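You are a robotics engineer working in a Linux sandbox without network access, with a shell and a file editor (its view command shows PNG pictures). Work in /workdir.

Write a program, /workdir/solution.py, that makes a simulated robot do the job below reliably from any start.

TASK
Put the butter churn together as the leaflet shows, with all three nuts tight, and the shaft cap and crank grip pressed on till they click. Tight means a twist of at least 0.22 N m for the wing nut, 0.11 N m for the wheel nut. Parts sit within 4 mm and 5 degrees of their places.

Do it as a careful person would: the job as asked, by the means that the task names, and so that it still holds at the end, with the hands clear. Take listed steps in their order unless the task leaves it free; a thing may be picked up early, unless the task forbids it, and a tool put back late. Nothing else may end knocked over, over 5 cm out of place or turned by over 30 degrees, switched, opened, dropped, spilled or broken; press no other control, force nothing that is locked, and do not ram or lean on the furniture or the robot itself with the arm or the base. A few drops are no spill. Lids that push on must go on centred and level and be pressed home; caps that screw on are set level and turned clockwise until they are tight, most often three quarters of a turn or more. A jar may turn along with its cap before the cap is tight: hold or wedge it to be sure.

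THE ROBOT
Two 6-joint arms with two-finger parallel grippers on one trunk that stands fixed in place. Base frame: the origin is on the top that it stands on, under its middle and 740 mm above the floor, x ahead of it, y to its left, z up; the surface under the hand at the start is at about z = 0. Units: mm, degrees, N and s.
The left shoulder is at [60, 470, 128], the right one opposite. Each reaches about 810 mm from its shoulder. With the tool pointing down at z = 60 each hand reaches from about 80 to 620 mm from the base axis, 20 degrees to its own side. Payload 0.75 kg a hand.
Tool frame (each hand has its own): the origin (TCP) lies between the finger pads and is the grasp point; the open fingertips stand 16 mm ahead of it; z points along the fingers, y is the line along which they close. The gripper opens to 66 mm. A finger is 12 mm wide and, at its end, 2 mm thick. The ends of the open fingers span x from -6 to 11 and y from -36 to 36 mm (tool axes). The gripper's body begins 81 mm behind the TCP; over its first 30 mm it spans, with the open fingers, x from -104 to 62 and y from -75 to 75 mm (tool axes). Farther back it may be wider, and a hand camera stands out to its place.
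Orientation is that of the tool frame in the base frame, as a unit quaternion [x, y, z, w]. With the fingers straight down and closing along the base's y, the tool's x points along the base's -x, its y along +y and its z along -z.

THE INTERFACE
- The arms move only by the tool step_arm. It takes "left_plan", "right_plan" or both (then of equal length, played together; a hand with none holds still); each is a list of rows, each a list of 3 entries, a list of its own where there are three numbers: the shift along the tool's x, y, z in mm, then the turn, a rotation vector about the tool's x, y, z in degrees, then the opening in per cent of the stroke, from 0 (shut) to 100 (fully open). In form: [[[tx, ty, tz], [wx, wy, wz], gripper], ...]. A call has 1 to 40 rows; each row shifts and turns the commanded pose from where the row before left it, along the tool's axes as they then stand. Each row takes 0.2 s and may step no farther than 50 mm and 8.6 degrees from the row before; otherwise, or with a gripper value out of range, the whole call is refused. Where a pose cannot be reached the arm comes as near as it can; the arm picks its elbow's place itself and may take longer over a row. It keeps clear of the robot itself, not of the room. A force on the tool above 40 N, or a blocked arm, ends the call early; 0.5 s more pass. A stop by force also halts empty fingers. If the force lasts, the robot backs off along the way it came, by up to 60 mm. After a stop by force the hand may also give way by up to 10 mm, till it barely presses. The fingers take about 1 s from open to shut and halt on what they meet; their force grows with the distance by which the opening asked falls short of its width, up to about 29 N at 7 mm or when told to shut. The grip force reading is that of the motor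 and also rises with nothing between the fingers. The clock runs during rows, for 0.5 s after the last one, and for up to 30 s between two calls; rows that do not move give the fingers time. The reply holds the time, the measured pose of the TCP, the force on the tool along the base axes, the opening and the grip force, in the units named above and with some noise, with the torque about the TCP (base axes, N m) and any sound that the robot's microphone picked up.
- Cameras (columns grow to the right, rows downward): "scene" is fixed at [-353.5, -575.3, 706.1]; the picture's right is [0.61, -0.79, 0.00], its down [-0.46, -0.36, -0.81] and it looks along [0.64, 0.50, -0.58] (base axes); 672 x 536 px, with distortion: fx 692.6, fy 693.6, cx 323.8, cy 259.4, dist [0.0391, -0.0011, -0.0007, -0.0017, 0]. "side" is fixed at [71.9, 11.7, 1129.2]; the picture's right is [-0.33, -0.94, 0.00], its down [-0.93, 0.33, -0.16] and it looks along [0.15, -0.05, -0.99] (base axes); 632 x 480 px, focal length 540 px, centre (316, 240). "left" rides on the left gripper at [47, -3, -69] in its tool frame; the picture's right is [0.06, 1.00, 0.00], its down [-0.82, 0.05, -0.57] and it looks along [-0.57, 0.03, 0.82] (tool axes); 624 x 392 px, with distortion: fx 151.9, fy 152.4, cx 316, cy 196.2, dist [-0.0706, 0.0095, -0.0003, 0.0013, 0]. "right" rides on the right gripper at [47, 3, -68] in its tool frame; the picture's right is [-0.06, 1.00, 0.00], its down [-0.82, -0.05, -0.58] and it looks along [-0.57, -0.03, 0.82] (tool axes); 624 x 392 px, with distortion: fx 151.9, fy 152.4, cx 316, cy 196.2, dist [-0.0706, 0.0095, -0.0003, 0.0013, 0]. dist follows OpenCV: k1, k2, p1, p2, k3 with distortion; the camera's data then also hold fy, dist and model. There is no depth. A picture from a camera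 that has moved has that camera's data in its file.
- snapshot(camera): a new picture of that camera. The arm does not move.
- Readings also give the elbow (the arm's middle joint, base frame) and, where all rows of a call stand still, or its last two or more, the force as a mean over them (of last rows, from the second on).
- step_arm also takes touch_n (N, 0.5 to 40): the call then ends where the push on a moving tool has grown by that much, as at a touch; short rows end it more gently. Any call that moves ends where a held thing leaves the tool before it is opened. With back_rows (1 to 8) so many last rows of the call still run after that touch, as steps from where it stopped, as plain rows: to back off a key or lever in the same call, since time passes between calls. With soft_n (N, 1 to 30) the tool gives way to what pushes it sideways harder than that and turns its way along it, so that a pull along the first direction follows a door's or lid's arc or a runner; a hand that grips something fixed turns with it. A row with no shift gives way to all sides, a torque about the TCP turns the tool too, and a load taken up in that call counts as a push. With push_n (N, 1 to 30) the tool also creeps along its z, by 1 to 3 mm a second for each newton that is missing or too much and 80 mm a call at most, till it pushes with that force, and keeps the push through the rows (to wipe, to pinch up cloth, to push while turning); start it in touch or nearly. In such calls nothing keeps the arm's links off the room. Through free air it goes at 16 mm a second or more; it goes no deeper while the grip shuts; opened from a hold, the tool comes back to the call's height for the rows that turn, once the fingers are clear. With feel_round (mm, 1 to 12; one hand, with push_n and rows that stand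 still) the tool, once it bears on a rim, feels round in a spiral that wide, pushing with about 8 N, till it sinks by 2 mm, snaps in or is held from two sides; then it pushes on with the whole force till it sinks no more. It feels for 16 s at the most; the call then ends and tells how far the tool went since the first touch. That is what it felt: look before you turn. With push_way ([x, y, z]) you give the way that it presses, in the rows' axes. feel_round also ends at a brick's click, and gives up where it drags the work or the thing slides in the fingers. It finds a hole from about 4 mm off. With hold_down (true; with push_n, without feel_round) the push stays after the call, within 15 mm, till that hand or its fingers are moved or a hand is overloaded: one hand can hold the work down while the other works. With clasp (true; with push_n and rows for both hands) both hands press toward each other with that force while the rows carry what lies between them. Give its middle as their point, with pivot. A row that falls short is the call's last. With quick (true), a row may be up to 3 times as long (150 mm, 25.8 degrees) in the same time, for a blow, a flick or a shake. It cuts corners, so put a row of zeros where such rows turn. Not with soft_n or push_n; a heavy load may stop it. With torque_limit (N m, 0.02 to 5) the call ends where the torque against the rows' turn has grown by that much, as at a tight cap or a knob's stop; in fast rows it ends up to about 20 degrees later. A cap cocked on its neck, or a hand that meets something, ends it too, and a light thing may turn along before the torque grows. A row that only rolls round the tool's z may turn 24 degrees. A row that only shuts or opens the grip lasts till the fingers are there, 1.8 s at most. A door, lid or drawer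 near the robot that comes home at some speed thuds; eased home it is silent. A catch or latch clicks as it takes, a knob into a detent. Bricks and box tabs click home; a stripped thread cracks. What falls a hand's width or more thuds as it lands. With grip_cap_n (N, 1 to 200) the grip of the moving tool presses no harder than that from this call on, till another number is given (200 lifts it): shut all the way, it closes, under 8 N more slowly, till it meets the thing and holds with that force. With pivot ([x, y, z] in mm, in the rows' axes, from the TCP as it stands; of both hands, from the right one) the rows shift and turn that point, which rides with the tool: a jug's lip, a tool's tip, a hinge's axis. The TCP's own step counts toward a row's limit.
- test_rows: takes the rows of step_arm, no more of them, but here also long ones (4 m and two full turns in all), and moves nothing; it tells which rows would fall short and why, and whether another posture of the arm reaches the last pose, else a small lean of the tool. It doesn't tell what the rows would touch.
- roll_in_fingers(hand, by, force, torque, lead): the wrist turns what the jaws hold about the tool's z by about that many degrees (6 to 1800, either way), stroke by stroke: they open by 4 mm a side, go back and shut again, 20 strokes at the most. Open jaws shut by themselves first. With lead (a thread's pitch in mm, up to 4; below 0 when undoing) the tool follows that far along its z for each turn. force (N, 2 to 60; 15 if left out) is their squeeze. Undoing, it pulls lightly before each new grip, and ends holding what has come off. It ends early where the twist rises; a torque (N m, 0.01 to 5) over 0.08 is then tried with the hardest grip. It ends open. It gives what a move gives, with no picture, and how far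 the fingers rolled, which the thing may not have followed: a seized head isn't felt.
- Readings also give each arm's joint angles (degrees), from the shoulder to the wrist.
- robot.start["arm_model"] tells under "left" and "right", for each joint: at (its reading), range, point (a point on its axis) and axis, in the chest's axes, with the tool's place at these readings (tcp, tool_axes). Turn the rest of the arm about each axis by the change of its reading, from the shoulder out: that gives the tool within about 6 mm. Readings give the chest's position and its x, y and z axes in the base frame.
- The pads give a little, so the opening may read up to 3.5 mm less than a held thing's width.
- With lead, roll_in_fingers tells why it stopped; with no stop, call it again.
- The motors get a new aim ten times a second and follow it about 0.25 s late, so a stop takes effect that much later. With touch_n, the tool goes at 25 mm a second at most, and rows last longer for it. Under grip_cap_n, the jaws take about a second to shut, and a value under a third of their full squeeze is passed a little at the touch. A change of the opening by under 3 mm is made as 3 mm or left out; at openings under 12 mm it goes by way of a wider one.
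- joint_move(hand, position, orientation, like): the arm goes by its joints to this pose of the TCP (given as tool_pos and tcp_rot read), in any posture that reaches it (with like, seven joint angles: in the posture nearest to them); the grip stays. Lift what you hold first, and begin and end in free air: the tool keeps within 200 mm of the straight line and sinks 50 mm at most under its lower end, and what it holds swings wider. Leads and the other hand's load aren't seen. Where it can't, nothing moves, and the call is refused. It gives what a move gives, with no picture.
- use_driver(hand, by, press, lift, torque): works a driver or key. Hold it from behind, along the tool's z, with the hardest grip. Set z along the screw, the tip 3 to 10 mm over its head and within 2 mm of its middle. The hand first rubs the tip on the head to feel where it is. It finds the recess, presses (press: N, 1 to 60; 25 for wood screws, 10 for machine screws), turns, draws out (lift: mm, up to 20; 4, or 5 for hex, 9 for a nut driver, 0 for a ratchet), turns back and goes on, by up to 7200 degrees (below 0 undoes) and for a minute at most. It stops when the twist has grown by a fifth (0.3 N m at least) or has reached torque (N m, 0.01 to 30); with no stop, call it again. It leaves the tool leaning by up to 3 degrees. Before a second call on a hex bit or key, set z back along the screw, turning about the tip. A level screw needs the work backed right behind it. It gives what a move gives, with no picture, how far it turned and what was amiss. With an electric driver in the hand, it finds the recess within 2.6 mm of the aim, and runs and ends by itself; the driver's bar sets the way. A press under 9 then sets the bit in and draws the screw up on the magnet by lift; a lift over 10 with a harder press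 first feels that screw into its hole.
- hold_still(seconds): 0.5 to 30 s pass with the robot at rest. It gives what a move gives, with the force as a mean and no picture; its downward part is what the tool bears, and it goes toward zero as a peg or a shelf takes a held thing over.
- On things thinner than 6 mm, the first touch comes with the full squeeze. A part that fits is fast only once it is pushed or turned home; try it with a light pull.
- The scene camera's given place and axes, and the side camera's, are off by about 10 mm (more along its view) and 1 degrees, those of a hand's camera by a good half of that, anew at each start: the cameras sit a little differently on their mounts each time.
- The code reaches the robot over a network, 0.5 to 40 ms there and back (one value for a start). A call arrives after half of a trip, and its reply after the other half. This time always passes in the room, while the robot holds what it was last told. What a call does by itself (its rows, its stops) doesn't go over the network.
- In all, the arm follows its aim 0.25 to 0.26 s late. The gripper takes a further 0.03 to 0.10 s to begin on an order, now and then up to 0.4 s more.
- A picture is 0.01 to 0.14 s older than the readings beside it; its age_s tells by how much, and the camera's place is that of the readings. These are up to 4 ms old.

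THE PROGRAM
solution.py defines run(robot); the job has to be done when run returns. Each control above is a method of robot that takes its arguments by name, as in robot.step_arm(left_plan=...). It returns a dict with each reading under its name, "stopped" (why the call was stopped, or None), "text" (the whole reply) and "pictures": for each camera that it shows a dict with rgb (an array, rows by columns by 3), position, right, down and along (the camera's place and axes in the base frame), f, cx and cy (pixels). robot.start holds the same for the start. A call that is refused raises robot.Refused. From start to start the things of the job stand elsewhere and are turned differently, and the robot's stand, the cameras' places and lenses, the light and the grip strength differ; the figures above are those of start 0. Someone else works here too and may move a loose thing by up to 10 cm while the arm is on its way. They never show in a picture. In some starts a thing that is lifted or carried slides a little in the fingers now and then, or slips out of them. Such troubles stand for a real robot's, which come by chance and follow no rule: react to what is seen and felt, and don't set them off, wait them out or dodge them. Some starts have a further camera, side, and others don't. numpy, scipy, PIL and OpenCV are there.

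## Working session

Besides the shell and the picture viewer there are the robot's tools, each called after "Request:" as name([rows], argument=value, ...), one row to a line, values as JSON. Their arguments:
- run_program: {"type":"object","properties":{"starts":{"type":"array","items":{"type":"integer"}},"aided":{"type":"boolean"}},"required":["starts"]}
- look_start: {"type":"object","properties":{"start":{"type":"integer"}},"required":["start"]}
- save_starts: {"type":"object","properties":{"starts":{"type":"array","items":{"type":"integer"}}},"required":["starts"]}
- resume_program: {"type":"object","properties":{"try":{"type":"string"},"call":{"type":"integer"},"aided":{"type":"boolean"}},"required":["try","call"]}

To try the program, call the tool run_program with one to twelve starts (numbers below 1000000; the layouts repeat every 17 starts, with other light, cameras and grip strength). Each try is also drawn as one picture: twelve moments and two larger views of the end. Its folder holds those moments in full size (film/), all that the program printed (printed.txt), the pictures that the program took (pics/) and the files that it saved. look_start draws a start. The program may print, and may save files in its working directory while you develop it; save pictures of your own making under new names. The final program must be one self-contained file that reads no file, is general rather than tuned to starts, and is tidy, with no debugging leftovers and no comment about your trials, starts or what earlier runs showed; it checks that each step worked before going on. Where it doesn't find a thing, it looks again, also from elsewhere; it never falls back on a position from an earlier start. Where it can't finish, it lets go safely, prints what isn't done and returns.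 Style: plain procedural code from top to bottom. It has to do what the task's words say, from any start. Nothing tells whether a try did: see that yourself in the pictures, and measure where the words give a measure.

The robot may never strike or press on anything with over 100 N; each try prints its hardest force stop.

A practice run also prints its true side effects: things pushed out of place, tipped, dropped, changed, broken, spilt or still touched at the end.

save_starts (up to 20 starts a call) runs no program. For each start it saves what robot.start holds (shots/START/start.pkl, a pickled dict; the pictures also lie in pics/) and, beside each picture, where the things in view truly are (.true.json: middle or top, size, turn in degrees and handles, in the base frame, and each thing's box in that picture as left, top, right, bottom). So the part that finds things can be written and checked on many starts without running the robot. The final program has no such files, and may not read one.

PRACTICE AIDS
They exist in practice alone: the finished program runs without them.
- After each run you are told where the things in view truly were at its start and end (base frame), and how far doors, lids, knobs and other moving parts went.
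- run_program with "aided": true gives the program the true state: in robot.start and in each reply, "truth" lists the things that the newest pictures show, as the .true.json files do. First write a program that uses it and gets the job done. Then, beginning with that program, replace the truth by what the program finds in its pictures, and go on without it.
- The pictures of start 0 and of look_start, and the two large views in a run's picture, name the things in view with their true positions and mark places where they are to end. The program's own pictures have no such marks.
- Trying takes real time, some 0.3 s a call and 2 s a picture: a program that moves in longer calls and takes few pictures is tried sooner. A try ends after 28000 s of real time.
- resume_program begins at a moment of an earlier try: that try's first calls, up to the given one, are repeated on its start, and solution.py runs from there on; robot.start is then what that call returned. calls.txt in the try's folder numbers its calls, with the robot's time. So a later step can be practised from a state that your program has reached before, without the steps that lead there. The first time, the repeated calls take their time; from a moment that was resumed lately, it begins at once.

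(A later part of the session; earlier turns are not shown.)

```bash
cd /workdir; cat src/h_seat.py src/d_shapes.py
```

```text
# ---------------------------------------------------------------- putting a part in its place

# Where each part belongs: the part that it sits on, its place in that one's axes (one for each of its kind), and how
# far above its place it first meets something.
PLACES = {
    "jar": ("base", [(0, 0, 10)], 5.5),
    "shaft": ("jar", [(0, 0, 7)], 24.5),
    "paddle": ("shaft", [(0, 0, 30), (0, 0, 60)], None),
    "seal": ("jar", [(0, 0, 101)], 11),
    "lid": ("base", [(0, 0, 125)], 23),
    "wing nut": ("lid", [(STUD, 0, 14), (-STUD, 0, 14)], 12),
    "cork": ("lid", [(0, CORK_HOLE, 2.5)], 11.5),
    "pinion": ("shaft", [(0, 0, 134)], None),
    "cap": ("shaft", [(0, 0, 151)], None),
    "spacer": ("lid", [(0, AXLE, 14)], 41),
    "wheel": ("lid", [(0, AXLE, 26)], 29),
    "wheel nut": ("lid", [(0, AXLE, 47)], 12),
    "grip": ("wheel", [(CRANK, 0, 13)], 14),
}
SHAFT_LENGTH = 157.5
NUTS = ("wing nut", "wheel nut")
# The steps in degrees by which parts that fit only in certain turns are twisted where they stall.
TWISTS = {"lid": 0.8, "paddle": 3, "pinion": 3.5, "wheel": 2.3}
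# How far beside the place that was seen each further try is aimed, in the part's axes.
NUDGES = 1.2 * np.array([[0, 0, 0], [0, 0, 0], [1, 0, 0], [-1, 0, 0], [0, 1, 0], [0, -1, 0]])


def lid_yaw():
    """The lid's turn on the studs that has its axle on the far side."""
    axes = named("base").axes
    return bearing(axes[:, 0]) + 180 * (axes[0, 1] < 0)


def seat_of(part):
    """Where a part belongs as the churn stands now: its place, the mouth where it starts on, and the turns that fit."""
    host, places, entry = PLACES[part.name]
    host, shaft = named(host), named("shaft")
    p = host.p + host.axes @ places[part.slot]
    mouth = shaft.p + SHAFT_LENGTH * shaft.axes[:, 2] if entry is None or part.name == "lid" else p + entry * UP
    if part.name == "lid":
        yaws = [lid_yaw(), lid_yaw() + 180]
    elif part.name in ("paddle", "pinion"):
        yaws = bearing(shaft.axes[:, 0]) + np.arange(0, 360, 90)
    elif part.name == "wheel":
        pinion = named("pinion")
        line = bearing(p - pinion.p)
        tooth = wrap(bearing(pinion.axes[:, 0]) + 18 - line, 36)
        yaws = line - tooth * 10 / 32 + 11.25 * np.array([8, -8, 6, -6, 4, -4, 2, -2, 0])
    else:
        yaws = range(0, 360, 15)
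    return Record(p=p, mouth=mouth, turns=[rot_z(yaw) for yaw in yaws])


def best_turn(arm, part, grasp, seat, balls):
    """The cost and the axes of the handiest turn in which a grasp can bring the part to its seat, or None."""
    lowest = at_height(seat.p, release_level(part, seat))
    rise = max(seat.mouth[2] + 15 - lowest[2], grasp.rise + 10, {"jar": 150, "shaft": 125, "seal": 80}.get(part.name, 0))
    costs = [strain_of_pose(arm, *holding_pose(grasp, lowest, axes), rise, grasp.opening, balls, 0.5) for axes in seat.turns]
    extra = 100 if part.name == "lid" else 1.5 if part.name == "wheel" else 0
    return min(((cost + extra * n, n, seat.turns[n]) for n, cost in enumerate(costs) if cost is not None), default=None)


def release_level(part, seat):
    """The paddles slide the last of their way down the shaft by themselves."""
    return max(seat.p[2], 94) if part.name == "paddle" else seat.p[2]


def plan_fitting(arm, part, seat):
    """A grasp that suits both ends of the part's way: its cost, the arm and the grasp; or None."""
    pitches = (0,) if part.name in NUTS else PITCHES + (40,) * (part.name == "shaft")
    balls, best = things(but=part), None
    for grasp in ranked_grasps(arm, part, pitches):
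        if best and best[0] < grasp.cost + 2:
            break
        turn = best_turn(arm, part, grasp, seat, balls)
        if turn and (best is None or turn[0] + grasp.cost < best[0]):
            best = turn[0] + grasp.cost, arm, grasp
    return best


def plan_bringing(part, seat):
    """A plan for setting a part down nearer to being fitted: upright and handy if it can be, else at least elsewhere."""
    spots = free_spots(part, [np.array([np.r_[named("base").p, 110]])])
    handy = [spot for spot in spots if norm((spot - world.worker.shoulder)[:2]) < 560]
    away = [spot for spot in sorted(spots, key=lambda spot: norm(spot - world.worker.shoulder)) if norm(spot - part.p) > 50]
    return (plan_shifting(part, handy, lambda rest: upright(rest) and plan_fitting(world.worker, rest, seat))
            or plan_shifting(part, away, upright) or plan_shifting(part, away, can_be_taken)
            or plan_shifting(part, world.dice.permutation(away)) or plan_shifting(part, away, can_be_taken, snug=True))


def fetch(part, seat):
    """Takes the part with the hand that can best put it on; first brings it within reach, or stands it up, if need be."""
    for _ in range(5):
        examine(part)
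        if part.p[2] < 9 and not part.in_holder and not can_be_taken(part) and make_room(part):
            continue
        plans = [plan for arm in world.arms for plan in [upright(part) and plan_fitting(arm, part, seat)] if plan]
        if plans:
            _, arm, grasp = min(plans, key=lambda plan: plan[0])
            take(arm, part, grasp)
            return arm
        plan = plan_bringing(part, seat)
        if not plan:
            part.found = part.p[2] > 9 or part.in_holder  # something else may have been taken for it
            part.looked_at.append(part.p)
            break
        shift_part(part, *plan)
    raise Trouble("the %s cannot be taken" % part.name)


def gauge(view, parts):
    """How far a view shows fitted parts from where they are taken to be."""
    tracks = [track for part in parts for track in edge_tracks([view], part.shape, part.p, part.axes,
                                                               neighbours(part), part.p, np.eye(3))]
    total, stiffness = np.zeros(3), np.array([0.5, 0.5, 8.0])
    for reach in (3, 2, 2) if tracks else ():
        shifted = [(slopes, pixels + motion[:, :, :3] @ total, normals, motion) for slopes, pixels, normals, motion in tracks]
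        misfit, weight, change = edge_misfits(shifted, reach)
        a, step = change[:, :3], np.zeros(3)
        for _ in range(3):
            w = weight / (1 + ((misfit - a @ step) / 0.6) ** 2) / 1.5 ** 2
            step = np.linalg.solve(a.T @ (a * w[:, None]) + np.diag(stiffness), a.T @ (w * misfit) - total * stiffness)
        total += step
    return at_height(total, 0)


def landmarks(part):
    """The fitted parts by which a part is lined up with its mouth."""
    names = {"jar": ["base"], "shaft": ["jar"], "paddle": ["shaft"], "seal": ["jar", "base"], "lid": ["base", "seal"],
             "wing nut": ["lid", "base"], "pinion": ["lid", "shaft"], "cap": ["lid", "pinion", "shaft"],
             "wheel nut": ["lid", "wheel"], "grip": ["lid", "wheel"]}.get(part.name, ["lid"])
    return [named(name) for name in names]


def lower_to(arm, z):
    """Lowers the held part till its foot is at height z; tells whether it got there."""
    carry_along(arm)
    there = sink(arm, arm.p[2] - arm.held.p[2] + z)
    carry_along(arm)
    return there


def ease_down(arm, z, enough):
    """Lowers the held part toward z, and twists it to and fro while it stalls above enough; tells whether it got past."""
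    part = arm.held
    lower_to(arm, z)
    for side in (1, 1, 1, -1, -1, -1, -1, -1, -1, 1, 1, 1) if part.name in TWISTS else ():
        if part.p[2] < enough:
            break
        shift(arm, np.zeros(3), side * TWISTS[part.name] * UP, part.p)
        lower_to(arm, z)
        note('  twist', side, part.p[2] - enough, arm.force)
    return part.p[2] < enough


def feel_for_mouth(arm):
    """Lets the held part feel round for the mouth that it stands on."""
    take_readings(world.robot.step_arm(**{arm.name + "_plan": [[[0, 0, 0], [0, 0, 0], 0]] * 3}, push_n=5, feel_round=3,
                                       push_way=(-arm.axes[2]).tolist()))
    arm.aim, arm.rows, arm.level = arm.q.copy(), np.inf, arm.p[2]
    note('felt', world.reply["stopped"])
    check_hold(arm)
    carry_along(arm)


def beside(arm, part, axes):
    """How far from its mouth a held part is looked at: the jar's bearing and the shaft's collar look alike from above."""
    side = axes @ part.in_hand_axes[1]
    return 25 * (part.name == "shaft") * np.sign(side @ (arm.shoulder - named("base").p)) * side


def slide_of(shaft):
    """How far the held shaft is taken to have slid down in the fingers."""
    return (shaft.pinch - shaft.in_hand) @ shaft.in_hand_axes[:, 2] - GRIPS["shaft"][1]


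def sound(arm, shaft):
    """Touches the jar's floor with the held shaft: seen from its end, a slide and a tilt look much alike. Gives a new view."""
    floor, start = named("jar").p[2] + 4, arm.p
    lower_to(arm, floor - slide_of(shaft) - 5)
    error = shaft.p[2] - floor
    note('sounded', slide_of(shaft), error, arm.force)
    relax(arm)
    move_to(arm, start + error * UP, step=8)
    view = look(arm)
    keep_hold(arm, view, fit_in_hand(view, shaft, (2, 1, 0.5, 1.5, 15, 15), error))
    shaft.sounded = slide_of(shaft)
    return view


def start_on(arm, part, seat, axes, mouth, guides, back=16, tried=0):
    """Lines the held part up over a mouth by sight of some fitted parts, and lowers it till it has entered.

    Gives up at once, and tells so, if the part has slid in the fingers."""
    hover, depth = mouth + 5 * UP, {"shaft": 12, "lid": 9, "seal": 6}.get(part.name, 3)
    entered = max(mouth[2] - depth, seat.p[2] + 1.5 + 1.5 * (part.name == "cap"))
    holes = np.array([(0, 0, 0)] + (PLACES["wing nut"][1] if part.name == "lid" and back < 16 else []))
    for attempt, nudge in enumerate(np.roll(NUDGES, -tried, 0)):
        settle(arm, *holding_pose(part, hover + 0.25 * back * UP + beside(arm, part, axes), axes), 1.5, back=back, tries=2)
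        view = look(arm)
        measure_hold(arm, view)
        if part.name == "shaft" and abs(slide_of(part) - part.sounded) > 4 and abs(part.grasp.pitch) < 20:
            view = sound(arm, part)
        if has_slid(part):
            move_to(arm, arm.p + 15 * UP)
            return False
        if part.name == "jar" and refit(Record(**vars(named("base")), stands_for=named("base")), [view], 1) < 0.2:
            raise Trouble("the base is not where it was")
        off = gauge(view, guides)
        points = part.in_hand + holes @ part.in_hand_axes.T
        settle(arm, *holding_pose(part, hover + off + axes @ nudge, axes), 0.5, points, back)
        note('gauge', off, 'miss', arm.p - holding_pose(part, hover + off + axes @ nudge, axes)[0], seen(part.name))
        if not ease_down(arm, max(mouth[2] - depth - 3, seat.p[2] - 3), entered) and attempt % 2 and part.shape.radius < 25:
            feel_for_mouth(arm)
        note('entered', part.p - mouth, arm.force)
        if part.p[2] < entered and norm((part.p - mouth)[:2]) < 6:
            return True
        relax(arm)
        move_to(arm, arm.p + (0.75 * back + max(mouth[2] - part.p[2], 0)) * UP)
    raise Trouble("the %s does not go on" % part.name)


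def put_on(arm, part, seat, tried=0):
    """Brings the held part down into its place, as far as it will go; the hand keeps hold of it."""
    for slides in range(4):
        turn = best_turn(arm, part, part.grasp, seat, things(but=part))
        if turn is None:
            raise Trouble("the %s cannot be brought to its place" % part.name)
        axes = turn[2]
        if part.name in NUTS:
            axes = rot_z(joints_for(arm, *holding_pose(part, seat.p, axes))[5] + 150) @ axes
        travel(arm, *holding_pose(part, seat.mouth + 20 * UP + beside(arm, part, axes), axes))
        if start_on(arm, part, seat, axes, seat.mouth, landmarks(part), tried=tried):
            break
        if part.shape.radius < 25 and part.name != "shaft" or slides == 3:
            raise Trouble("the %s has slid in the fingers" % part.name)
    if part.name == "lid":
        studs = seat.p + PLACES["lid"][2] * UP
        ease_down(arm, studs[2] + 7, studs[2] + 9)
        if not start_on(arm, part, seat, axes, studs, [named("base")], 8):
            raise Trouble("the lid has slid in the fingers")
    if part.name not in NUTS:
        level = release_level(part, seat)
        ease_down(arm, level - 3, level + 2.5)
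        if part.name == "cap" and world.clicks == part.clicks:
            bear_down(arm, part.p, 16)
        else:
            ease_off(arm, 4)
    note('down', part.p - seat.p, arm.force)
# ---------------------------------------------------------------- the parts' shapes

def circle(radius, at=(0, 0)):
    a = np.linspace(0, 2 * np.pi, 97)[:-1]
    return np.c_[np.cos(a), np.sin(a)] * radius + at


def rounded(length, width, corner=0.0):
    """Outline of a rectangle with round corners."""
    quarter = circle(corner)[:25:4] + [length / 2 - corner, width / 2 - corner]
    return np.vstack([quarter, quarter[::-1] * [-1, 1], -quarter, quarter[::-1] * [1, -1]])


def repeated(piece, count):
    """Outline made of a piece that repeats round the middle."""
    return np.vstack([np.array(piece) @ rot_z(360 * k / count)[:2, :2].T for k in range(count)])


def filled(outlines, cell):
    """A raster of the area within some outlines, with the origin in its middle."""
    half = int(max(abs(o).max() for o in outlines) / cell) + 3
    raster = np.zeros((2 * half + 1, 2 * half + 1), np.uint8)
    for outline in outlines:
        cv2.fillPoly(raster, [np.round((outline[:, ::-1] / cell + half) * 16).astype(np.int32)], 1, shift=4)
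    return raster, half


def joined(*outlines):
    raster, half = filled(outlines, 0.1)
    contour = cv2.findContours(raster, cv2.RETR_EXTERNAL, cv2.CHAIN_APPROX_NONE)[0][0]
    return (cv2.approxPolyDP(contour, 1.2, True)[:, 0, ::-1] - half) * 0.1


def slab(outline, low, high, hole=False, axes=np.eye(3), rims=(True, True)):
    """An outline drawn out between two heights."""
    raster, half = filled([outline], 0.25)
    depth = cv2.distanceTransform(raster, cv2.DIST_L2, 3) - cv2.distanceTransform(1 - raster, cv2.DIST_L2, 3)
    return Record(outline=outline, low=low, high=high, hole=hole, axes=axes, rims=rims, depth=depth * 0.25, half=half,
                  profile=None)


def turned(profile, at=(0, 0), hole=False, rims=(True, True)):
    """A round piece, from its radius at rising heights."""
    profile = np.array(profile, float)
    return Record(profile=profile, at=np.array(at, float), low=profile[0, 0], high=profile[-1, 0], hole=hole,
                  axes=np.eye(3), rims=rims)


def disc(radius, low, high, at=(0, 0), hole=False, rims=(True, True)):
    return turned([(low, radius), (high, radius)], at, hole, rims)


def depth_in(piece, points):
    """How far points lie inside a piece; negative outside."""
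    local = points @ piece.axes
    if piece.profile is None:
        index = np.clip(np.round(local[:, :2] / 0.25).astype(int) + piece.half, 0, 2 * piece.half)
        across = piece.depth[index[:, 0], index[:, 1]]
    else:
        across = np.interp(local[:, 2], *piece.profile.T) - norm(local[:, :2] - piece.at)
    return across if piece.hole else np.minimum(across, np.minimum(local[:, 2] - piece.low, piece.high - local[:, 2]))


def inside(shape, points):
    solid = np.zeros(len(points), bool)
    near = np.flatnonzero((norm(points[:, :2]) < shape.radius) & (points[:, 2] > 0) & (points[:, 2] < shape.height))
    points = points[near]
    for piece in shape.pieces:
        if piece.hole:
            solid[near] &= ~((depth_in(piece, points) > -0.4) & (points[:, 2] >= piece.low) & (points[:, 2] <= piece.high))
        else:
            solid[near] |= depth_in(piece, points) > 0.4
    return solid


def along_outline(outline, spacing):
    """Evenly spaced points of an outline, with its direction there."""
    closed = np.vstack([outline, outline[:1]])
    run = np.r_[0, np.cumsum(norm(np.diff(closed, axis=0)))]
    marks = np.arange(0.4, run[-1] - 0.3, spacing)
    ahead, behind = (np.column_stack([np.interp(marks + d, run, column) for column in closed.T]) for d in (0.3, -0.3))
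    return (ahead + behind) / 2, (ahead - behind) / norm(ahead - behind)[:, None]


def make_shape(pieces, spacing, period=0, clear=False):
    """A part's edges (point, direction), round flanks (axis point, radius, slope) and balls. period: its symmetry."""
    edges, flanks, balls = [np.zeros((0, 6))], [np.zeros((0, 5))], []
    for piece in pieces:
        round_piece = piece.profile is not None
        rims = [circle(r, piece.at) for r in piece.profile[[0, -1], 1]] if round_piece else [piece.outline] * 2
        for outline, z, shown in zip(rims, (piece.low, piece.high), piece.rims):
            xy, way = along_outline(outline, min(spacing, np.ptp(outline) / 6))
            if shown:
                edges.append(np.c_[np.c_[xy, np.full(len(xy), z)] @ piece.axes.T, np.c_[way, 0 * way[:, 0]] @ piece.axes.T])
        if piece.hole:
            continue
        levels = np.arange(piece.low + 1, piece.high - 0.9, spacing)
        if round_piece:
            radii = [np.interp(levels + d, *piece.profile.T) for d in (0, 0.5, -0.5)]
            flanks.append(np.c_[np.tile(piece.at, (len(levels), 1)), levels, radii[0], radii[1] - radii[2]])
        elif len(piece.outline) == 4:
            edges += [np.c_[np.tile(corner, (len(levels), 1)), levels, np.tile(UP, (len(levels), 1))]
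                      for corner in piece.outline]
        widest = circle(piece.profile[:, 1].max(), piece.at) if round_piece else piece.outline
        if np.ptp(widest, axis=0).max() < 16:
            balls.append(rod((*widest.mean(0), piece.low + 2), (*widest.mean(0), piece.high - 2), np.ptp(widest[:, 0]) / 2))
        else:
            xy = along_outline(widest, 7)[0]
            for z in np.arange(piece.high - 1, piece.low, -14):
                balls.append(np.c_[np.c_[xy, np.full(len(xy), z)] @ piece.axes.T, np.full(len(xy), 1.5)])
    edges, balls = np.vstack(edges), np.vstack(balls)
    top = max(piece.high for piece in pieces if piece.axes[2, 2] > 0.9)
    return Record(pieces=pieces, clear=clear, edges=edges, flanks=np.vstack(flanks), balls=balls, period=period,
                  radius=(norm(balls[:, :2]) + balls[:, 3]).max() + 2.5, height=top + 10)


def square(side):
    return repeated([(side / 2, side / 2)], 4)


def gear(teeth, root, tip, root_width, middle_width, tip_width):
    flank = np.array([(root, root_width / 2), (0.45 * root + 0.55 * tip, middle_width / 2), (tip, tip_width / 2)])
    return repeated(np.vstack([flank * [1, -1], flank[::-1]]), teeth)


STUD, AXLE, CORK_HOLE, CRANK = 72.0, 50.0, -33.0, 29.0
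TOP, BOTTOM, NEITHER = (False, True), (True, False), (False, False)


def make_shapes():
    ends = ((STUD, 0), (-STUD, 0))
    wing = np.array([(7.5, 3), (15.7, 6.2), (18, 15.5), (17.2, 18.2), (14, 19.8), (10.5, 19.4), (6.5, 11)])
    knob = [(0, 7.5), (24, 7.5), (29, 8.5), (36, 10.2), (42, 10.3), (45.5, 9.5), (47.5, 7.5), (48, 5)]
    knurl = repeated([polar(12.2, 0)[:2], polar(11, 22.5)[:2]], 8)
    pin = [disc(7, 10, 12, (CRANK, 0), rims=TOP), disc(2.8, 12, 27, (CRANK, 0), rims=TOP)]
    return {
        "base": make_shape([slab(rounded(190, 130, 14), 0, 10), disc(59, 10, 15.5, rims=TOP),
                            disc(55, 10, 15.5, hole=True, rims=TOP)]
                           + [piece for at in ends for piece in (
                               disc(7, 10, 13, at, rims=TOP), disc(3.7, 13, 148, at, rims=TOP))], 5, 180),
        "jar": make_shape([disc(52, 0, 112), disc(49, 4, 112, hole=True, rims=TOP), disc(11, 4, 31.5, rims=TOP),
                           disc(6.6, 30, 31.5, hole=True, rims=TOP)], 5, clear=True),
        "holder": make_shape([disc(22, 0, 26)], 3),
        "shaft": make_shape([disc(3.5, 0, 25, rims=BOTTOM), disc(9, 25, 29), slab(square(8), 29, 94, rims=NEITHER),
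                             disc(3.5, 96, 136, rims=NEITHER), slab(square(5), 136, 151, rims=NEITHER),
                             disc(2, 152, 158, rims=TOP)], 2, 90),
        "paddle": make_shape([slab(repeated([(10.8, -3), (40.8, -3), (40.8, 3), (10.8, 3), (10.8, 10.8)], 4), 0, 30),
                              slab(square(8.7), 0, 30, hole=True, rims=TOP)], 3, 90),
        "seal": make_shape([disc(48, 0, 11, rims=BOTTOM), disc(55, 11, 14), disc(43.4, 0, 14, hole=True)], 4),
        "lid": make_shape([slab(joined(circle(58.3), rounded(172, 30, 8), circle(15, (0, AXLE))), 0, 14), disc(12, 14, 26),
                           disc(3.7, 14, 47, (0, AXLE)), disc(2.7, 47, 55, (0, AXLE), rims=TOP),
                           disc(3.9, 0, 26, hole=True, rims=TOP), disc(9.6, 0, 14, (0, CORK_HOLE), True, TOP)]
                          + [disc(4.6, 0, 14, at, True, TOP) for at in ends], 4, 360),
        "wing nut": make_shape([disc(7.8, 0, 11.3), slab(wing, -2, 2, axes=rot_x(90)),
                                slab(wing * [-1, 1], -2, 2, axes=rot_x(90)), disc(4.4, 0, 11.3, hole=True)], 1.2, 180),
        "cork": make_shape([turned([(0, 8.2), (2, 9.2), (11, 9.2)], rims=BOTTOM), disc(12.9, 11, 25.3)], 1.5),
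        "pinion": make_shape([slab(gear(10, 9, 13.8, 3.8, 3, 1.5) @ rot_z(18)[:2, :2].T, 0, 9.7), disc(8, 9.7, 16, rims=TOP),
                              slab(square(5.9), 0, 16, hole=True, rims=TOP)], 1.2, 180),
        "cap": make_shape([turned([(0, 8), (12.5, 8), (14.2, 7.2)]), disc(2.4, 0, 7, hole=True, rims=BOTTOM)], 1.2),
        "spacer": make_shape([disc(9.4, 0, 12), disc(4.4, 0, 12, hole=True)], 1.2),
        "wheel": make_shape([slab(gear(32, 35.5, 40.3, 5, 3.4, 1.4) @ rot_z(5.625)[:2, :2].T, 0, 10, rims=TOP),
                             disc(11, 10, 19), *pin, disc(3.9, 0, 19, hole=True, rims=TOP)], 2, 360),
        "wheel nut": make_shape([disc(7.8, 0, 11, rims=BOTTOM), slab(knurl, 11, 21.5)], 1.2, 45),
        "grip": make_shape([turned(knob, rims=BOTTOM), disc(3.5, 0, 15, hole=True, rims=BOTTOM)], 1.5),
        "wheel from afar": make_shape([disc(38.5, 0, 10, rims=TOP), disc(11, 10, 19), *pin], 3, 360),
        "pinion from afar": make_shape([disc(12.3, 0, 9.7), disc(8, 9.7, 16, rims=TOP)], 2),
        "wheel nut from afar": make_shape([disc(7.8, 0, 11, rims=BOTTOM), disc(11.7, 11, 21.5)], 2),
        "crank pin": make_shape(pin, 1, 360),
        "shaft's top": make_shape([slab(square(5), 136, 151, rims=NEITHER), disc(2, 152, 158, rims=TOP)], 1, 90),
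        "pinion's hole": make_shape([disc(8, 9.7, 16, rims=NEITHER), slab(square(5.9), 0, 16, hole=True, rims=TOP)], 0.5, 90),
    }
```

```bash
cd /workdir; cat src/k_find.py; cat dev/s.sh dev/r.sh dev/inject.py dev/m30.py
```

```text
# ---------------------------------------------------------------- finding the parts

# The range of each part's colour against the table's, in logarithms: lightness, red over green, green over blue.
BRASS = (-0.95, 0.1), (0.1, 0.35), (0.4, 1.1)
COLOURS = {
    "base": ((-0.5, -0.1), (-0.26, -0.13), (0.03, 0.14)),
    "lid": ((-0.35, 0.2), (0.1, 0.25), (0.19, 0.38)),
    "seal": ((-0.6, -0.1), (0.4, 0.9), (0.22, 0.55)),
    "wheel": ((-0.8, -0.1), (0.55, 1.4), (-0.05, 0.16)),
    "jar": ((-0.2, 0.0), (-0.12, -0.04), (-0.01, 0.03)),
    "paddle": ((-1.1, 0.1), (0.1, 0.27), (0.2, 0.45)),
    "cork": ((-0.5, 0.15), (0.14, 0.3), (0.24, 0.44)),
    "holder": ((-0.5, 0.2), (0.1, 0.25), (0.19, 0.38)),
    "grip": ((-1.3, -0.4), (0.12, 0.4), (0.02, 0.18)),
    "pinion": BRASS,
    "wing nut": BRASS,
    "spacer": ((-1.5, -0.4), (-0.05, 0.04), (-0.06, 0.04)),
    "cap": ((0.14, 0.7), (-0.04, 0.04), (-0.04, 0.04)),
    "wheel nut": ((-0.7, 0.5), (-0.04, 0.04), (-0.05, 0.04)),
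}
LOOKALIKES = ("spacer", "cap", "wheel nut"), ("pinion", "wing nut"), ("paddle", "cork")
BARE_TABLE = (-0.06, 0.06), (-0.02, 0.02), (-0.02, 0.02)
SHADED_TABLE = (-0.3, 0.12), (-0.03, 0.03), (-0.03, 0.03)


def rests(part):
    """The ways in which a part may rest: its axes and the height of its origin."""
    ways = [(np.eye(3), 0)]
    if part.name in ("wing nut", "grip") or part.dropped and part.name in LYING:
        ways.append(LYING[part.name])
    if part.dropped and part.name == "wing nut":
        ways.append((rot_x(124), 12.7))
    if part.dropped and part.name == "wheel nut":
        ways.append((rot_y(71.5), 7.4))
    if part.dropped and part.name in ("cork", "pinion", "cap", "wheel nut"):
        ways.append((rot_x(180), part.shape.height - 10))
    return ways


def open_pixels(view):
    """The pixels of a view that neither the hand nor the jar hides."""
    mask, jar = np.zeros(view.rgb.shape[:2], np.uint8), named("jar")
    mask[2:175, 2:-2] = 1
    if jar.found:
        rims = project(view, moved(jar.shape.balls, jar.p, jar.axes)[:, :3])
        cv2.fillPoly(mask, [cv2.convexHull(rims.astype(np.int32))], 0)
    return mask


def top_view(views):
    """The table as seen from above, in colours against the table's own: the median of the five best views of each cell."""
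    grid = MAP + np.float32([0, 0, 7])
    layers, weights = np.full((5,) + MAP.shape, np.inf, np.float32), np.zeros((5,) + MAP.shape[:2], np.float32)
    for view in views:
        pixels, distance = project(view, grid), norm(grid - view.eye)
        shown = sample(open_pixels(view), pixels) * (distance < 1.9 * view.eye[2])
        tones = np.log(view.rgb.astype(np.float32) + 6) - np.float32(view.table_light + view.table_hue)
        tones = np.where(view.rgb > 244, tones.max(2, keepdims=True), tones)  # a colour that is blown out may be brighter still
        weight = shown * view.eye[2] ** 2 / distance ** 4
        better = weight > weights.min(0)
        cells = (weights.argmin(0)[better], *np.nonzero(better))
        layers[cells], weights[cells] = sample(tones, pixels)[better], weight[better]
    count = (weights > 0).sum(0)
    tones = np.take_along_axis(np.sort(layers, 0), ((count - 1).clip(0) // 2)[None, ..., None], 0)[0]
    tones[count == 0] = -3
    light = tones.mean(2)
    grey = np.float32((abs(tones - light[..., None]).max(2) < 0.04) & (abs(light) < 0.6))
    around = masked_blur(light, grey, 10)
    around = masked_blur(light, grey * (abs(light - around) < 0.1), 8)
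    return np.dstack([light - around, tones[..., 0] - tones[..., 1], tones[..., 1] - tones[..., 2]])


def likeness(top, colour, leeway=1):
    """How well each cell of the top view agrees with a range of colours, from 0 to 1."""
    low, high = np.float32(colour).T
    slack = leeway * (np.float32([0.03, 0.006, 0.006]) + 0.12 * np.minimum(abs(low), abs(high)))
    return np.exp(-0.5 * ((np.maximum(np.maximum(low - top, top - high), 0) / slack) ** 2).sum(2))


def silhouette(shape, p, axes, half):
    """The cells round the origin that a part covers."""
    marks = np.arange(-3 * half - 1, 3 * half + 2) * CELL / 3
    points = np.stack(np.meshgrid(marks, marks, [2.0, 7.0, 12.0], indexing="ij"), -1)
    covered = inside(shape, (points.reshape(-1, 3) - p) @ axes).reshape(points.shape[:3]).any(2)
    return cv2.resize(np.float32(covered), (2 * half + 1,) * 2, interpolation=cv2.INTER_AREA)


def free_cells(but=None):
    """The cells of the map that no known thing covers."""
    free = np.ones(MAP.shape[:2], np.float32)
    feet = [hoop(105, 0, 8, arm.shoulder[:2]) for arm in world.arms] + [hoop(60, 0, 8, (-10, 0))]
    stand = (world.leaflet_balls[:, None, :2] + circle(23)[::8]).reshape(-1, 2)
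    for balls in feet + [stand] + [footprint(part) for part in world.parts if part.found and part is not but]:
        outline = cv2.convexHull(np.round(map_pixels(balls)).astype(np.int32))
        cv2.fillPoly(free, [outline], 0)
        cv2.polylines(free, [outline], True, 0, 5)
    return free


def lies_free(part):
    return sample(free_cells(part), map_pixels(middle(part))) > 0.5


def failures(part):
    """How often a part has been looked for in vain, up to four times: each time, more things are taken into account."""
    return min(len(part.looked_at) + part.missed, 4)


def candidates(part, axes, z, top, count):
    """The likeliest poses in the top view of a part that rests in this way, each with its score."""
    shape = world.shapes.get(part.name + " from afar", part.shape)
    p = at_height(-axes[:, 2] * (shape.height - 10) / 2, z)
    half = int(max(shape.radius, 25) / CELL) + 12
    body = silhouette(shape, p, axes, half)
    away = ndimage.distance_transform_edt(body < 0.3) * CELL - {"jar": 14, "paddle": 7}.get(part.name, 0)
    rim = np.float32((away > 3) & (away < 11))
    like = likeness(top, COLOURS[part.name], 1 + failures(part) / 2) * (1 - likeness(top, BARE_TABLE)) * free_cells()
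    unlike = np.maximum(like, 0.6 * (1 - likeness(top, SHADED_TABLE)))
    period = 360 if abs(axes[2, 2]) < 0.9 else shape.period * (shape.radius > 44 or part.name == "wing nut")
    yaws, scores = np.arange(0, max(period, 1), 6 if shape.radius > 60 else 15), []
    for yaw in yaws:
        turn = cv2.getRotationMatrix2D((half, half), float(yaw), 1)
        within, around = (cv2.warpAffine(k, turn, k.shape) / k.sum() for k in (body, rim))
        scores.append(cv2.filter2D(like, -1, within) - cv2.filter2D(unlike, -1, around))
    score, found = np.max(scores, 0), []
    for spot in part.looked_at:
        score[norm(MAP - at_height(spot, 0)) < 25] *= 0.75
    while len(found) < count and score.max() > 0.05:
        cell = np.unravel_index(score.argmax(), score.shape)
        turn = rot_z(yaws[np.argmax([s[cell] for s in scores])])
        found.append(Record(name=part.name, shape=shape, p=MAP[cell] + turn @ p, axes=turn @ axes, score=score[cell]))
        score[norm(MAP - MAP[cell]) < max(1.2 * shape.radius, 22)] = -1
    return found


def nearest_views(views, p, count):
    """The views that show a point of the table best."""
    shown = [view for view in views for u, v in [project(view, p)] if 20 < u < view.rgb.shape[1] - 20 and 15 < v < 170]
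    return sorted(shown, key=lambda view: norm(view.eye - p))[:count]


def refit_either_way(part, views, spread):
    """Fits a part as it is taken to lie and, where that may be mistaken, also turned about."""
    two_ways = part.name == "lid" or abs(part.axes[2, 2]) < 0.9
    turns = range(0, 360, 30 if part.name == "wheel" else 180 if two_ways else 360)
    guesses = [Record(**{**vars(part), "p": middle(part) + rot_z(turn) @ (part.p - middle(part)),
                         "axes": rot_z(turn) @ part.axes, "stands_for": part}) for turn in turns]
    supports = [refit(guess, views, spread) for guess in guesses]
    best = int(np.argmax([support * crispness(views, guess) ** 0.5 for guess, support in zip(guesses, supports)]))
    part.p, part.axes = guesses[best].p, guesses[best].axes
    return supports[best]


def find_parts(views, wanted):
    """Finds parts by their colour and outline from above, and proves each by its edges in the views."""
    for part in wanted:
        part.found = False
    if named("shaft").in_holder:
        named("shaft").found = named("holder").found
    top = top_view(views)
    for part in wanted:
        count = (3 if part.shape.radius > 50 else 14 if part.name == "wheel nut" else 8) + 2 * failures(part)
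        spread = {"jar": 8, "paddle": 9, "holder": 14, "wheel nut": 14}.get(part.name, 4)
        guesses, proven = [guess for rest in rests(part) for guess in candidates(part, *rest, top, count)], []
        for guess in sorted(guesses, key=lambda guess: -guess.score)[:count * (1 + part.dropped)]:
            near = nearest_views(views, middle(guess), 6)
            guess.support = refit_either_way(guess, near, spread)
            merit = (guess.score + (2.5 if len(near) > 1 else 1.7) * guess.support
                     - 0.4 * sum(norm(guess.p - p) < 25 for p in part.looked_at)
                     - part.p.any() * np.clip(norm((guess.p - part.p)[:2]) / 250 - 0.4, 0, 0.8))
            note('guess', part.name, guess.p, '%.2f %.2f' % (guess.score, guess.support), len(near))
            if guess.support > (0.36 if part.name in ("holder", "cork") else 0.2) and lies_free(guess):
                proven.append((merit, len(proven), guess))
                if merit > (1.8 if part.shape.radius > 20 else 2.3):
                    break
        part.missed += not proven
        if proven:
            guess = max(proven)[2]
            part.p, part.axes, part.support, part.found = guess.p, guess.axes, guess.support, True
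        if proven and part.name == "jar":
            top = top_view(views)
        if proven and part.name == "holder" and named("shaft").in_holder:
            named("shaft").p, named("shaft").found = part.p + 4 * UP, True


def search(wanted):
    """Looks for parts again: first round the place where they were, then all over the table from new places."""
    for turn, count in ((0, 6), (5, 32), (-5, 32))[len(wanted) > 1:]:
        poses = [(arm, (out + turn, radius, z, yaw + 5 * turn, pitch, roll))
                 for arm in world.arms for out, radius, z, yaw, pitch, roll in MAIN_POSES + BACK_POSES]
        nearness = [min(norm((survey_pose(arm, *pose)[0] - part.p)[:2]) for part in wanted) for arm, pose in poses]
        poses = [poses[n] for n in sorted(np.argsort(nearness)[:count])]
        views = []
        for arm in world.arms:
            if any(owner is arm for owner, _ in poses):
                make_way(arm)
                views += survey_views(arm, [pose for owner, pose in poses if owner is arm], 20)
        find_parts(views, wanted)
        wanted = [part for part in wanted if not part.found]
        if not wanted:
            return
    raise Missing("the %s is not to be found" % wanted[0].name)


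def survey():
    """Finds the leaflet's stand, calibrates both arms and finds all parts."""
    for arm in world.arms:
        arm.errors = np.zeros(17)
        reset_aim(arm)
        rise(arm)
    for arm in world.arms:
        go_high(arm, *survey_pose(arm, 0, 250, HIGH))
    tracks = [track for arm in world.arms for track in leaflet_tracks(arm)]
    find_leaflet(tracks, 25)
    views = []
    for arm in world.arms:
        views += survey_views(arm, MAIN_POSES, 20) + survey_views(arm, BACK_POSES, 30)
        park(arm)
    gap = calibrate(views, ((16, 1), (10, 2), (4, 4)))
    note('calibrated', len(views), gap)
    if gap > 3:
        raise Trouble("the arms cannot be calibrated")
    for track in tracks:
        for view, _ in track:
            place_camera(view)
    find_leaflet(tracks, 7)
    wanted = [part for part in world.parts if part.name in COLOURS]
    find_parts(views, wanted)
    if not all(part.found for part in wanted):
        search([part for part in wanted if not part.found])
    for part in wanted:
        if not is_seen(part, part.support - 0.05):
            examine(part)
    corners = [part.p for part in world.parts] + [arm.shoulder for arm in world.arms]
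    world.table = cv2.convexHull(np.float32(corners)[:, :2].copy())


def stands_in_holder(shaft):
    """Fits the holder to pictures from close by, and the shaft in it; tells whether the shaft is there."""
    holder = named("holder")
    for _ in range(3):
        shaft.p, shaft.axes, shaft.found, shaft.in_holder = holder.p + 4 * UP, rot_z(bearing(shaft.axes[:, 0])), True, True
        arm = nearest_arm(holder.p)
        make_way(arm)
        views = look_round(arm, holder.p + 100 * UP, 145, (30, 45), (-40, 40))
        if is_seen(holder, refit(holder, views, 3)):
            shaft.p, shaft.axes, support = fit(views, shaft.shape, holder.p + 4 * UP, shaft.axes, [1, 1, 0, 1, 1, 30])
            note('examine shaft', len(views), shaft.p, '%.2f' % support, seen('shaft'))
            shaft.found = shaft.in_holder = is_seen(shaft, support)
            return shaft.found
        holder.looked_at.append(holder.p)
        search([holder])
    raise Trouble("the shaft's holder cannot be made out")


def lookalikes(part):
    """The loose parts that may have been mistaken for this one."""
    kinds = next((kinds for kinds in LOOKALIKES if part.name in kinds), ())
    return [other for other in world.parts
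            if other.name in kinds and other is not part and not other.fitted and other.p[2] < 15]


def examine(part):
    """Fits a loose part to pictures from close by; searches for it where it is gone."""
    where = part.p
    if part.name == "shaft" and (part.in_holder or not part.found):
        if stands_in_holder(part):
            return
        part.p, part.dropped = where, True
        raise Missing("the shaft is not in its holder")
    for _ in range(3):
        searched = not part.found
        if searched:
            search([part] + (lookalikes(part) if len(part.looked_at) + world.setbacks > 1 and part.looked_at else []))
        arm = nearest_arm(part.p)
        make_way(arm)
        views = look_round(arm, middle(part), 92 + 0.8 * part.shape.radius + 0.6 * part.shape.height, (55, 68, 42), (-35, 35))
        support = fit_closely(part, views)
        if not (is_seen(part, support - 0.1) or part.dropped):
            part.dropped = True
            support = fit_closely(part, views)
        note('examine', part.name, len(views), part.p, part.axes[:, 2], bearing(part.axes[:, 0]), '%.2f' % support, seen(part.name))
        if is_seen(part, support) and (lies_free(part) or not searched):
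            if part.name == "pinion" and upright(part):
                find_square(part, views + look_round(arm, part.p + 16 * UP, 78, (70, 60), (-45, 45)))
            return
        part.found = False
        part.looked_at.append(part.p)
    raise Trouble("the %s cannot be made out" % part.name)


def fit_closely(part, views):
    """Fits a resting part by its plain shape, in each way that it may have come to rest, then by its teeth if it has any."""
    plain = world.shapes.get(part.name + " from afar", world.shapes[part.name])
    guesses = [Record(**{**vars(part), "shape": plain, "stands_for": part})]
    for axes, z in rests(part) if part.dropped else ():
        for yaw in (0, 45, 90, 135) if abs(axes[2, 2]) < 0.9 else (bearing(part.axes[:, 0]),):
            p = at_height(middle(part) - rot_z(yaw) @ axes[:, 2] * (plain.height - 10) / 2, z)
            guesses.append(Record(**{**vars(guesses[0]), "p": p, "axes": rot_z(yaw) @ axes}))
    supports = [refit_either_way(guess, views, 6 if part.dropped else 3.5) for guess in guesses]
    best, support = guesses[int(np.argmax(supports + 0.03 * np.array([upright(guess) for guess in guesses])))], max(supports)
    part.p, part.axes, part.shape = best.p, best.axes, world.shapes[part.name] if upright(best) else plain
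    if part.shape is not plain:
        spread = [2.5, 2.5, 0, 0, 0, 4] if part.name == "wheel" else [1, 1, 0, 0, 0, 15]
        part.p, part.axes, fine = fit(views, part.shape, part.p, part.axes, spread, neighbours(part))
        support = max(support, fine)
    if part.name == "wheel":
        find_pin(part, views)
    note('closely', np.array(supports), support)
    return support


def find_pin(wheel, views):
    """Turns the wheel's model on by whole teeth till its crank pin agrees with the views."""
    pin, turns = world.shapes["crank pin"], [rot_z(11.25 * k) @ wheel.axes for k in range(-16, 16)]
    supports = [fit(views, pin, wheel.p, axes, [0.6, 0.6, 0, 0, 0, 0.7], search=False)[2] for axes in turns]
    note('pin', np.argmax(supports) - 16, np.sort(supports)[-3:])
    if max(supports) > 0.15:
        wheel.axes = turns[int(np.argmax(supports))]


def find_square(pinion, views):
    """Turns the pinion's model on by whole teeth till its square hole agrees with the views."""
    pinion.p, pinion.axes, _ = fit(views, pinion.shape, pinion.p, pinion.axes, [0.7, 0.7, 0.5, 0, 0, 4], neighbours(pinion))
    hole, turns = world.shapes["pinion's hole"], [rot_z(36 * k) @ pinion.axes for k in range(5)]
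    supports = [fit(views, hole, pinion.p, axes, [0.2, 0.2, 0.2, 0, 0, 0.3], search=False)[2] for axes in turns]
    pinion.axes = turns[int(np.argmax(supports))]
    note('square', len(views), np.array(supports), bearing(pinion.axes[:, 0]), seen('pinion'))
#!/bin/bash
# s.sh run step [exclude] : the notes of one step
awk "/===== $2 /{f=1} /===== $(($2+1)) /{f=0} f" /workdir/runs/$1/notes.txt | grep "^[0-9]*|" | grep -v "    sink\|    settle\|travelled\|guess\|plain, fine\|closely\|\[cp ${3:+\\|$3}" | cut -c1-${W:-175}
#!/bin/bash
# r.sh run step stop : build for a resume at a step, stopping before another
sed "s/^STOP=99/STOP=${3:-99}/" /workdir/dev/m30.py > /tmp/m30.py; /workdir/build.sh /tmp/m30.py $1 s$2; python3 /workdir/dev/undef.py /workdir/solution.py
# dev only: opens the fingers in mid-carry, to practise the recovery
_go=go; DROPS={}; DROP=[None]
def go(arm,path):
    part=arm.held
    if DROP[0] is None: DROP[0]=np.random.default_rng(int(abs(np.array(world.robot.start['pictures']['left']['rgb'],float).sum()))%2**31+SEED)
    key=part and (part.name,part.slot)
    if part and len(path)>4 and key not in DROPS and DROP[0].random()<INJECT.get(part.name,INJECT['*']):
        DROPS[key]=1; k=int(DROP[0].integers(3,len(path)+1))
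        rows=rows_through(arm,[q-sag(q) for q in path[:k]],45)
        for r in rows[-2:]: r[2]=percent(part.width+12)
        for first in range(0,len(rows),40): take_readings(world.robot.step_arm(**{arm.name+'_plan':rows[first:first+40]}))
        arm.aim=path[k-1]-sag(path[k-1]); note('INJECT',part.name,k,len(path),arm.p,'from base',arm.p-named('base').p)
        print('dropped on purpose:',part.name)
        set_fingers(arm,0)
    return _go(arm,path)
STOP=99
def run(robot):
    first=0
    if STATE: restore(robot); first=world.step
    else: set_up(Spy(robot)); make_parts()
    try:
        for k,(name,*job) in list(enumerate(steps()))[first:STOP]:
            world.step=k
            if k>first: checkpoint('s%d'%k)
            note('=====',k,name,'clock %.0f cpu %.0f'%(world.reply['clock'],_time.process_time()))
            keep_trying(*job)
            if k==0: note([(p.name,p.p,p.found) for p in world.parts])
        world.step=k+1; checkpoint('s%d'%(k+1))
        for arm in world.arms: park(arm)
        print('DONE clock %.0f cpu %.0f real %.0f'%(world.reply['clock'],_time.process_time(),_time.time()-T0))
    except Exception as e:
        note(traceback.format_exc()); print('FAILED',k,name,repr(e)[:200])
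    finally: dump()
```

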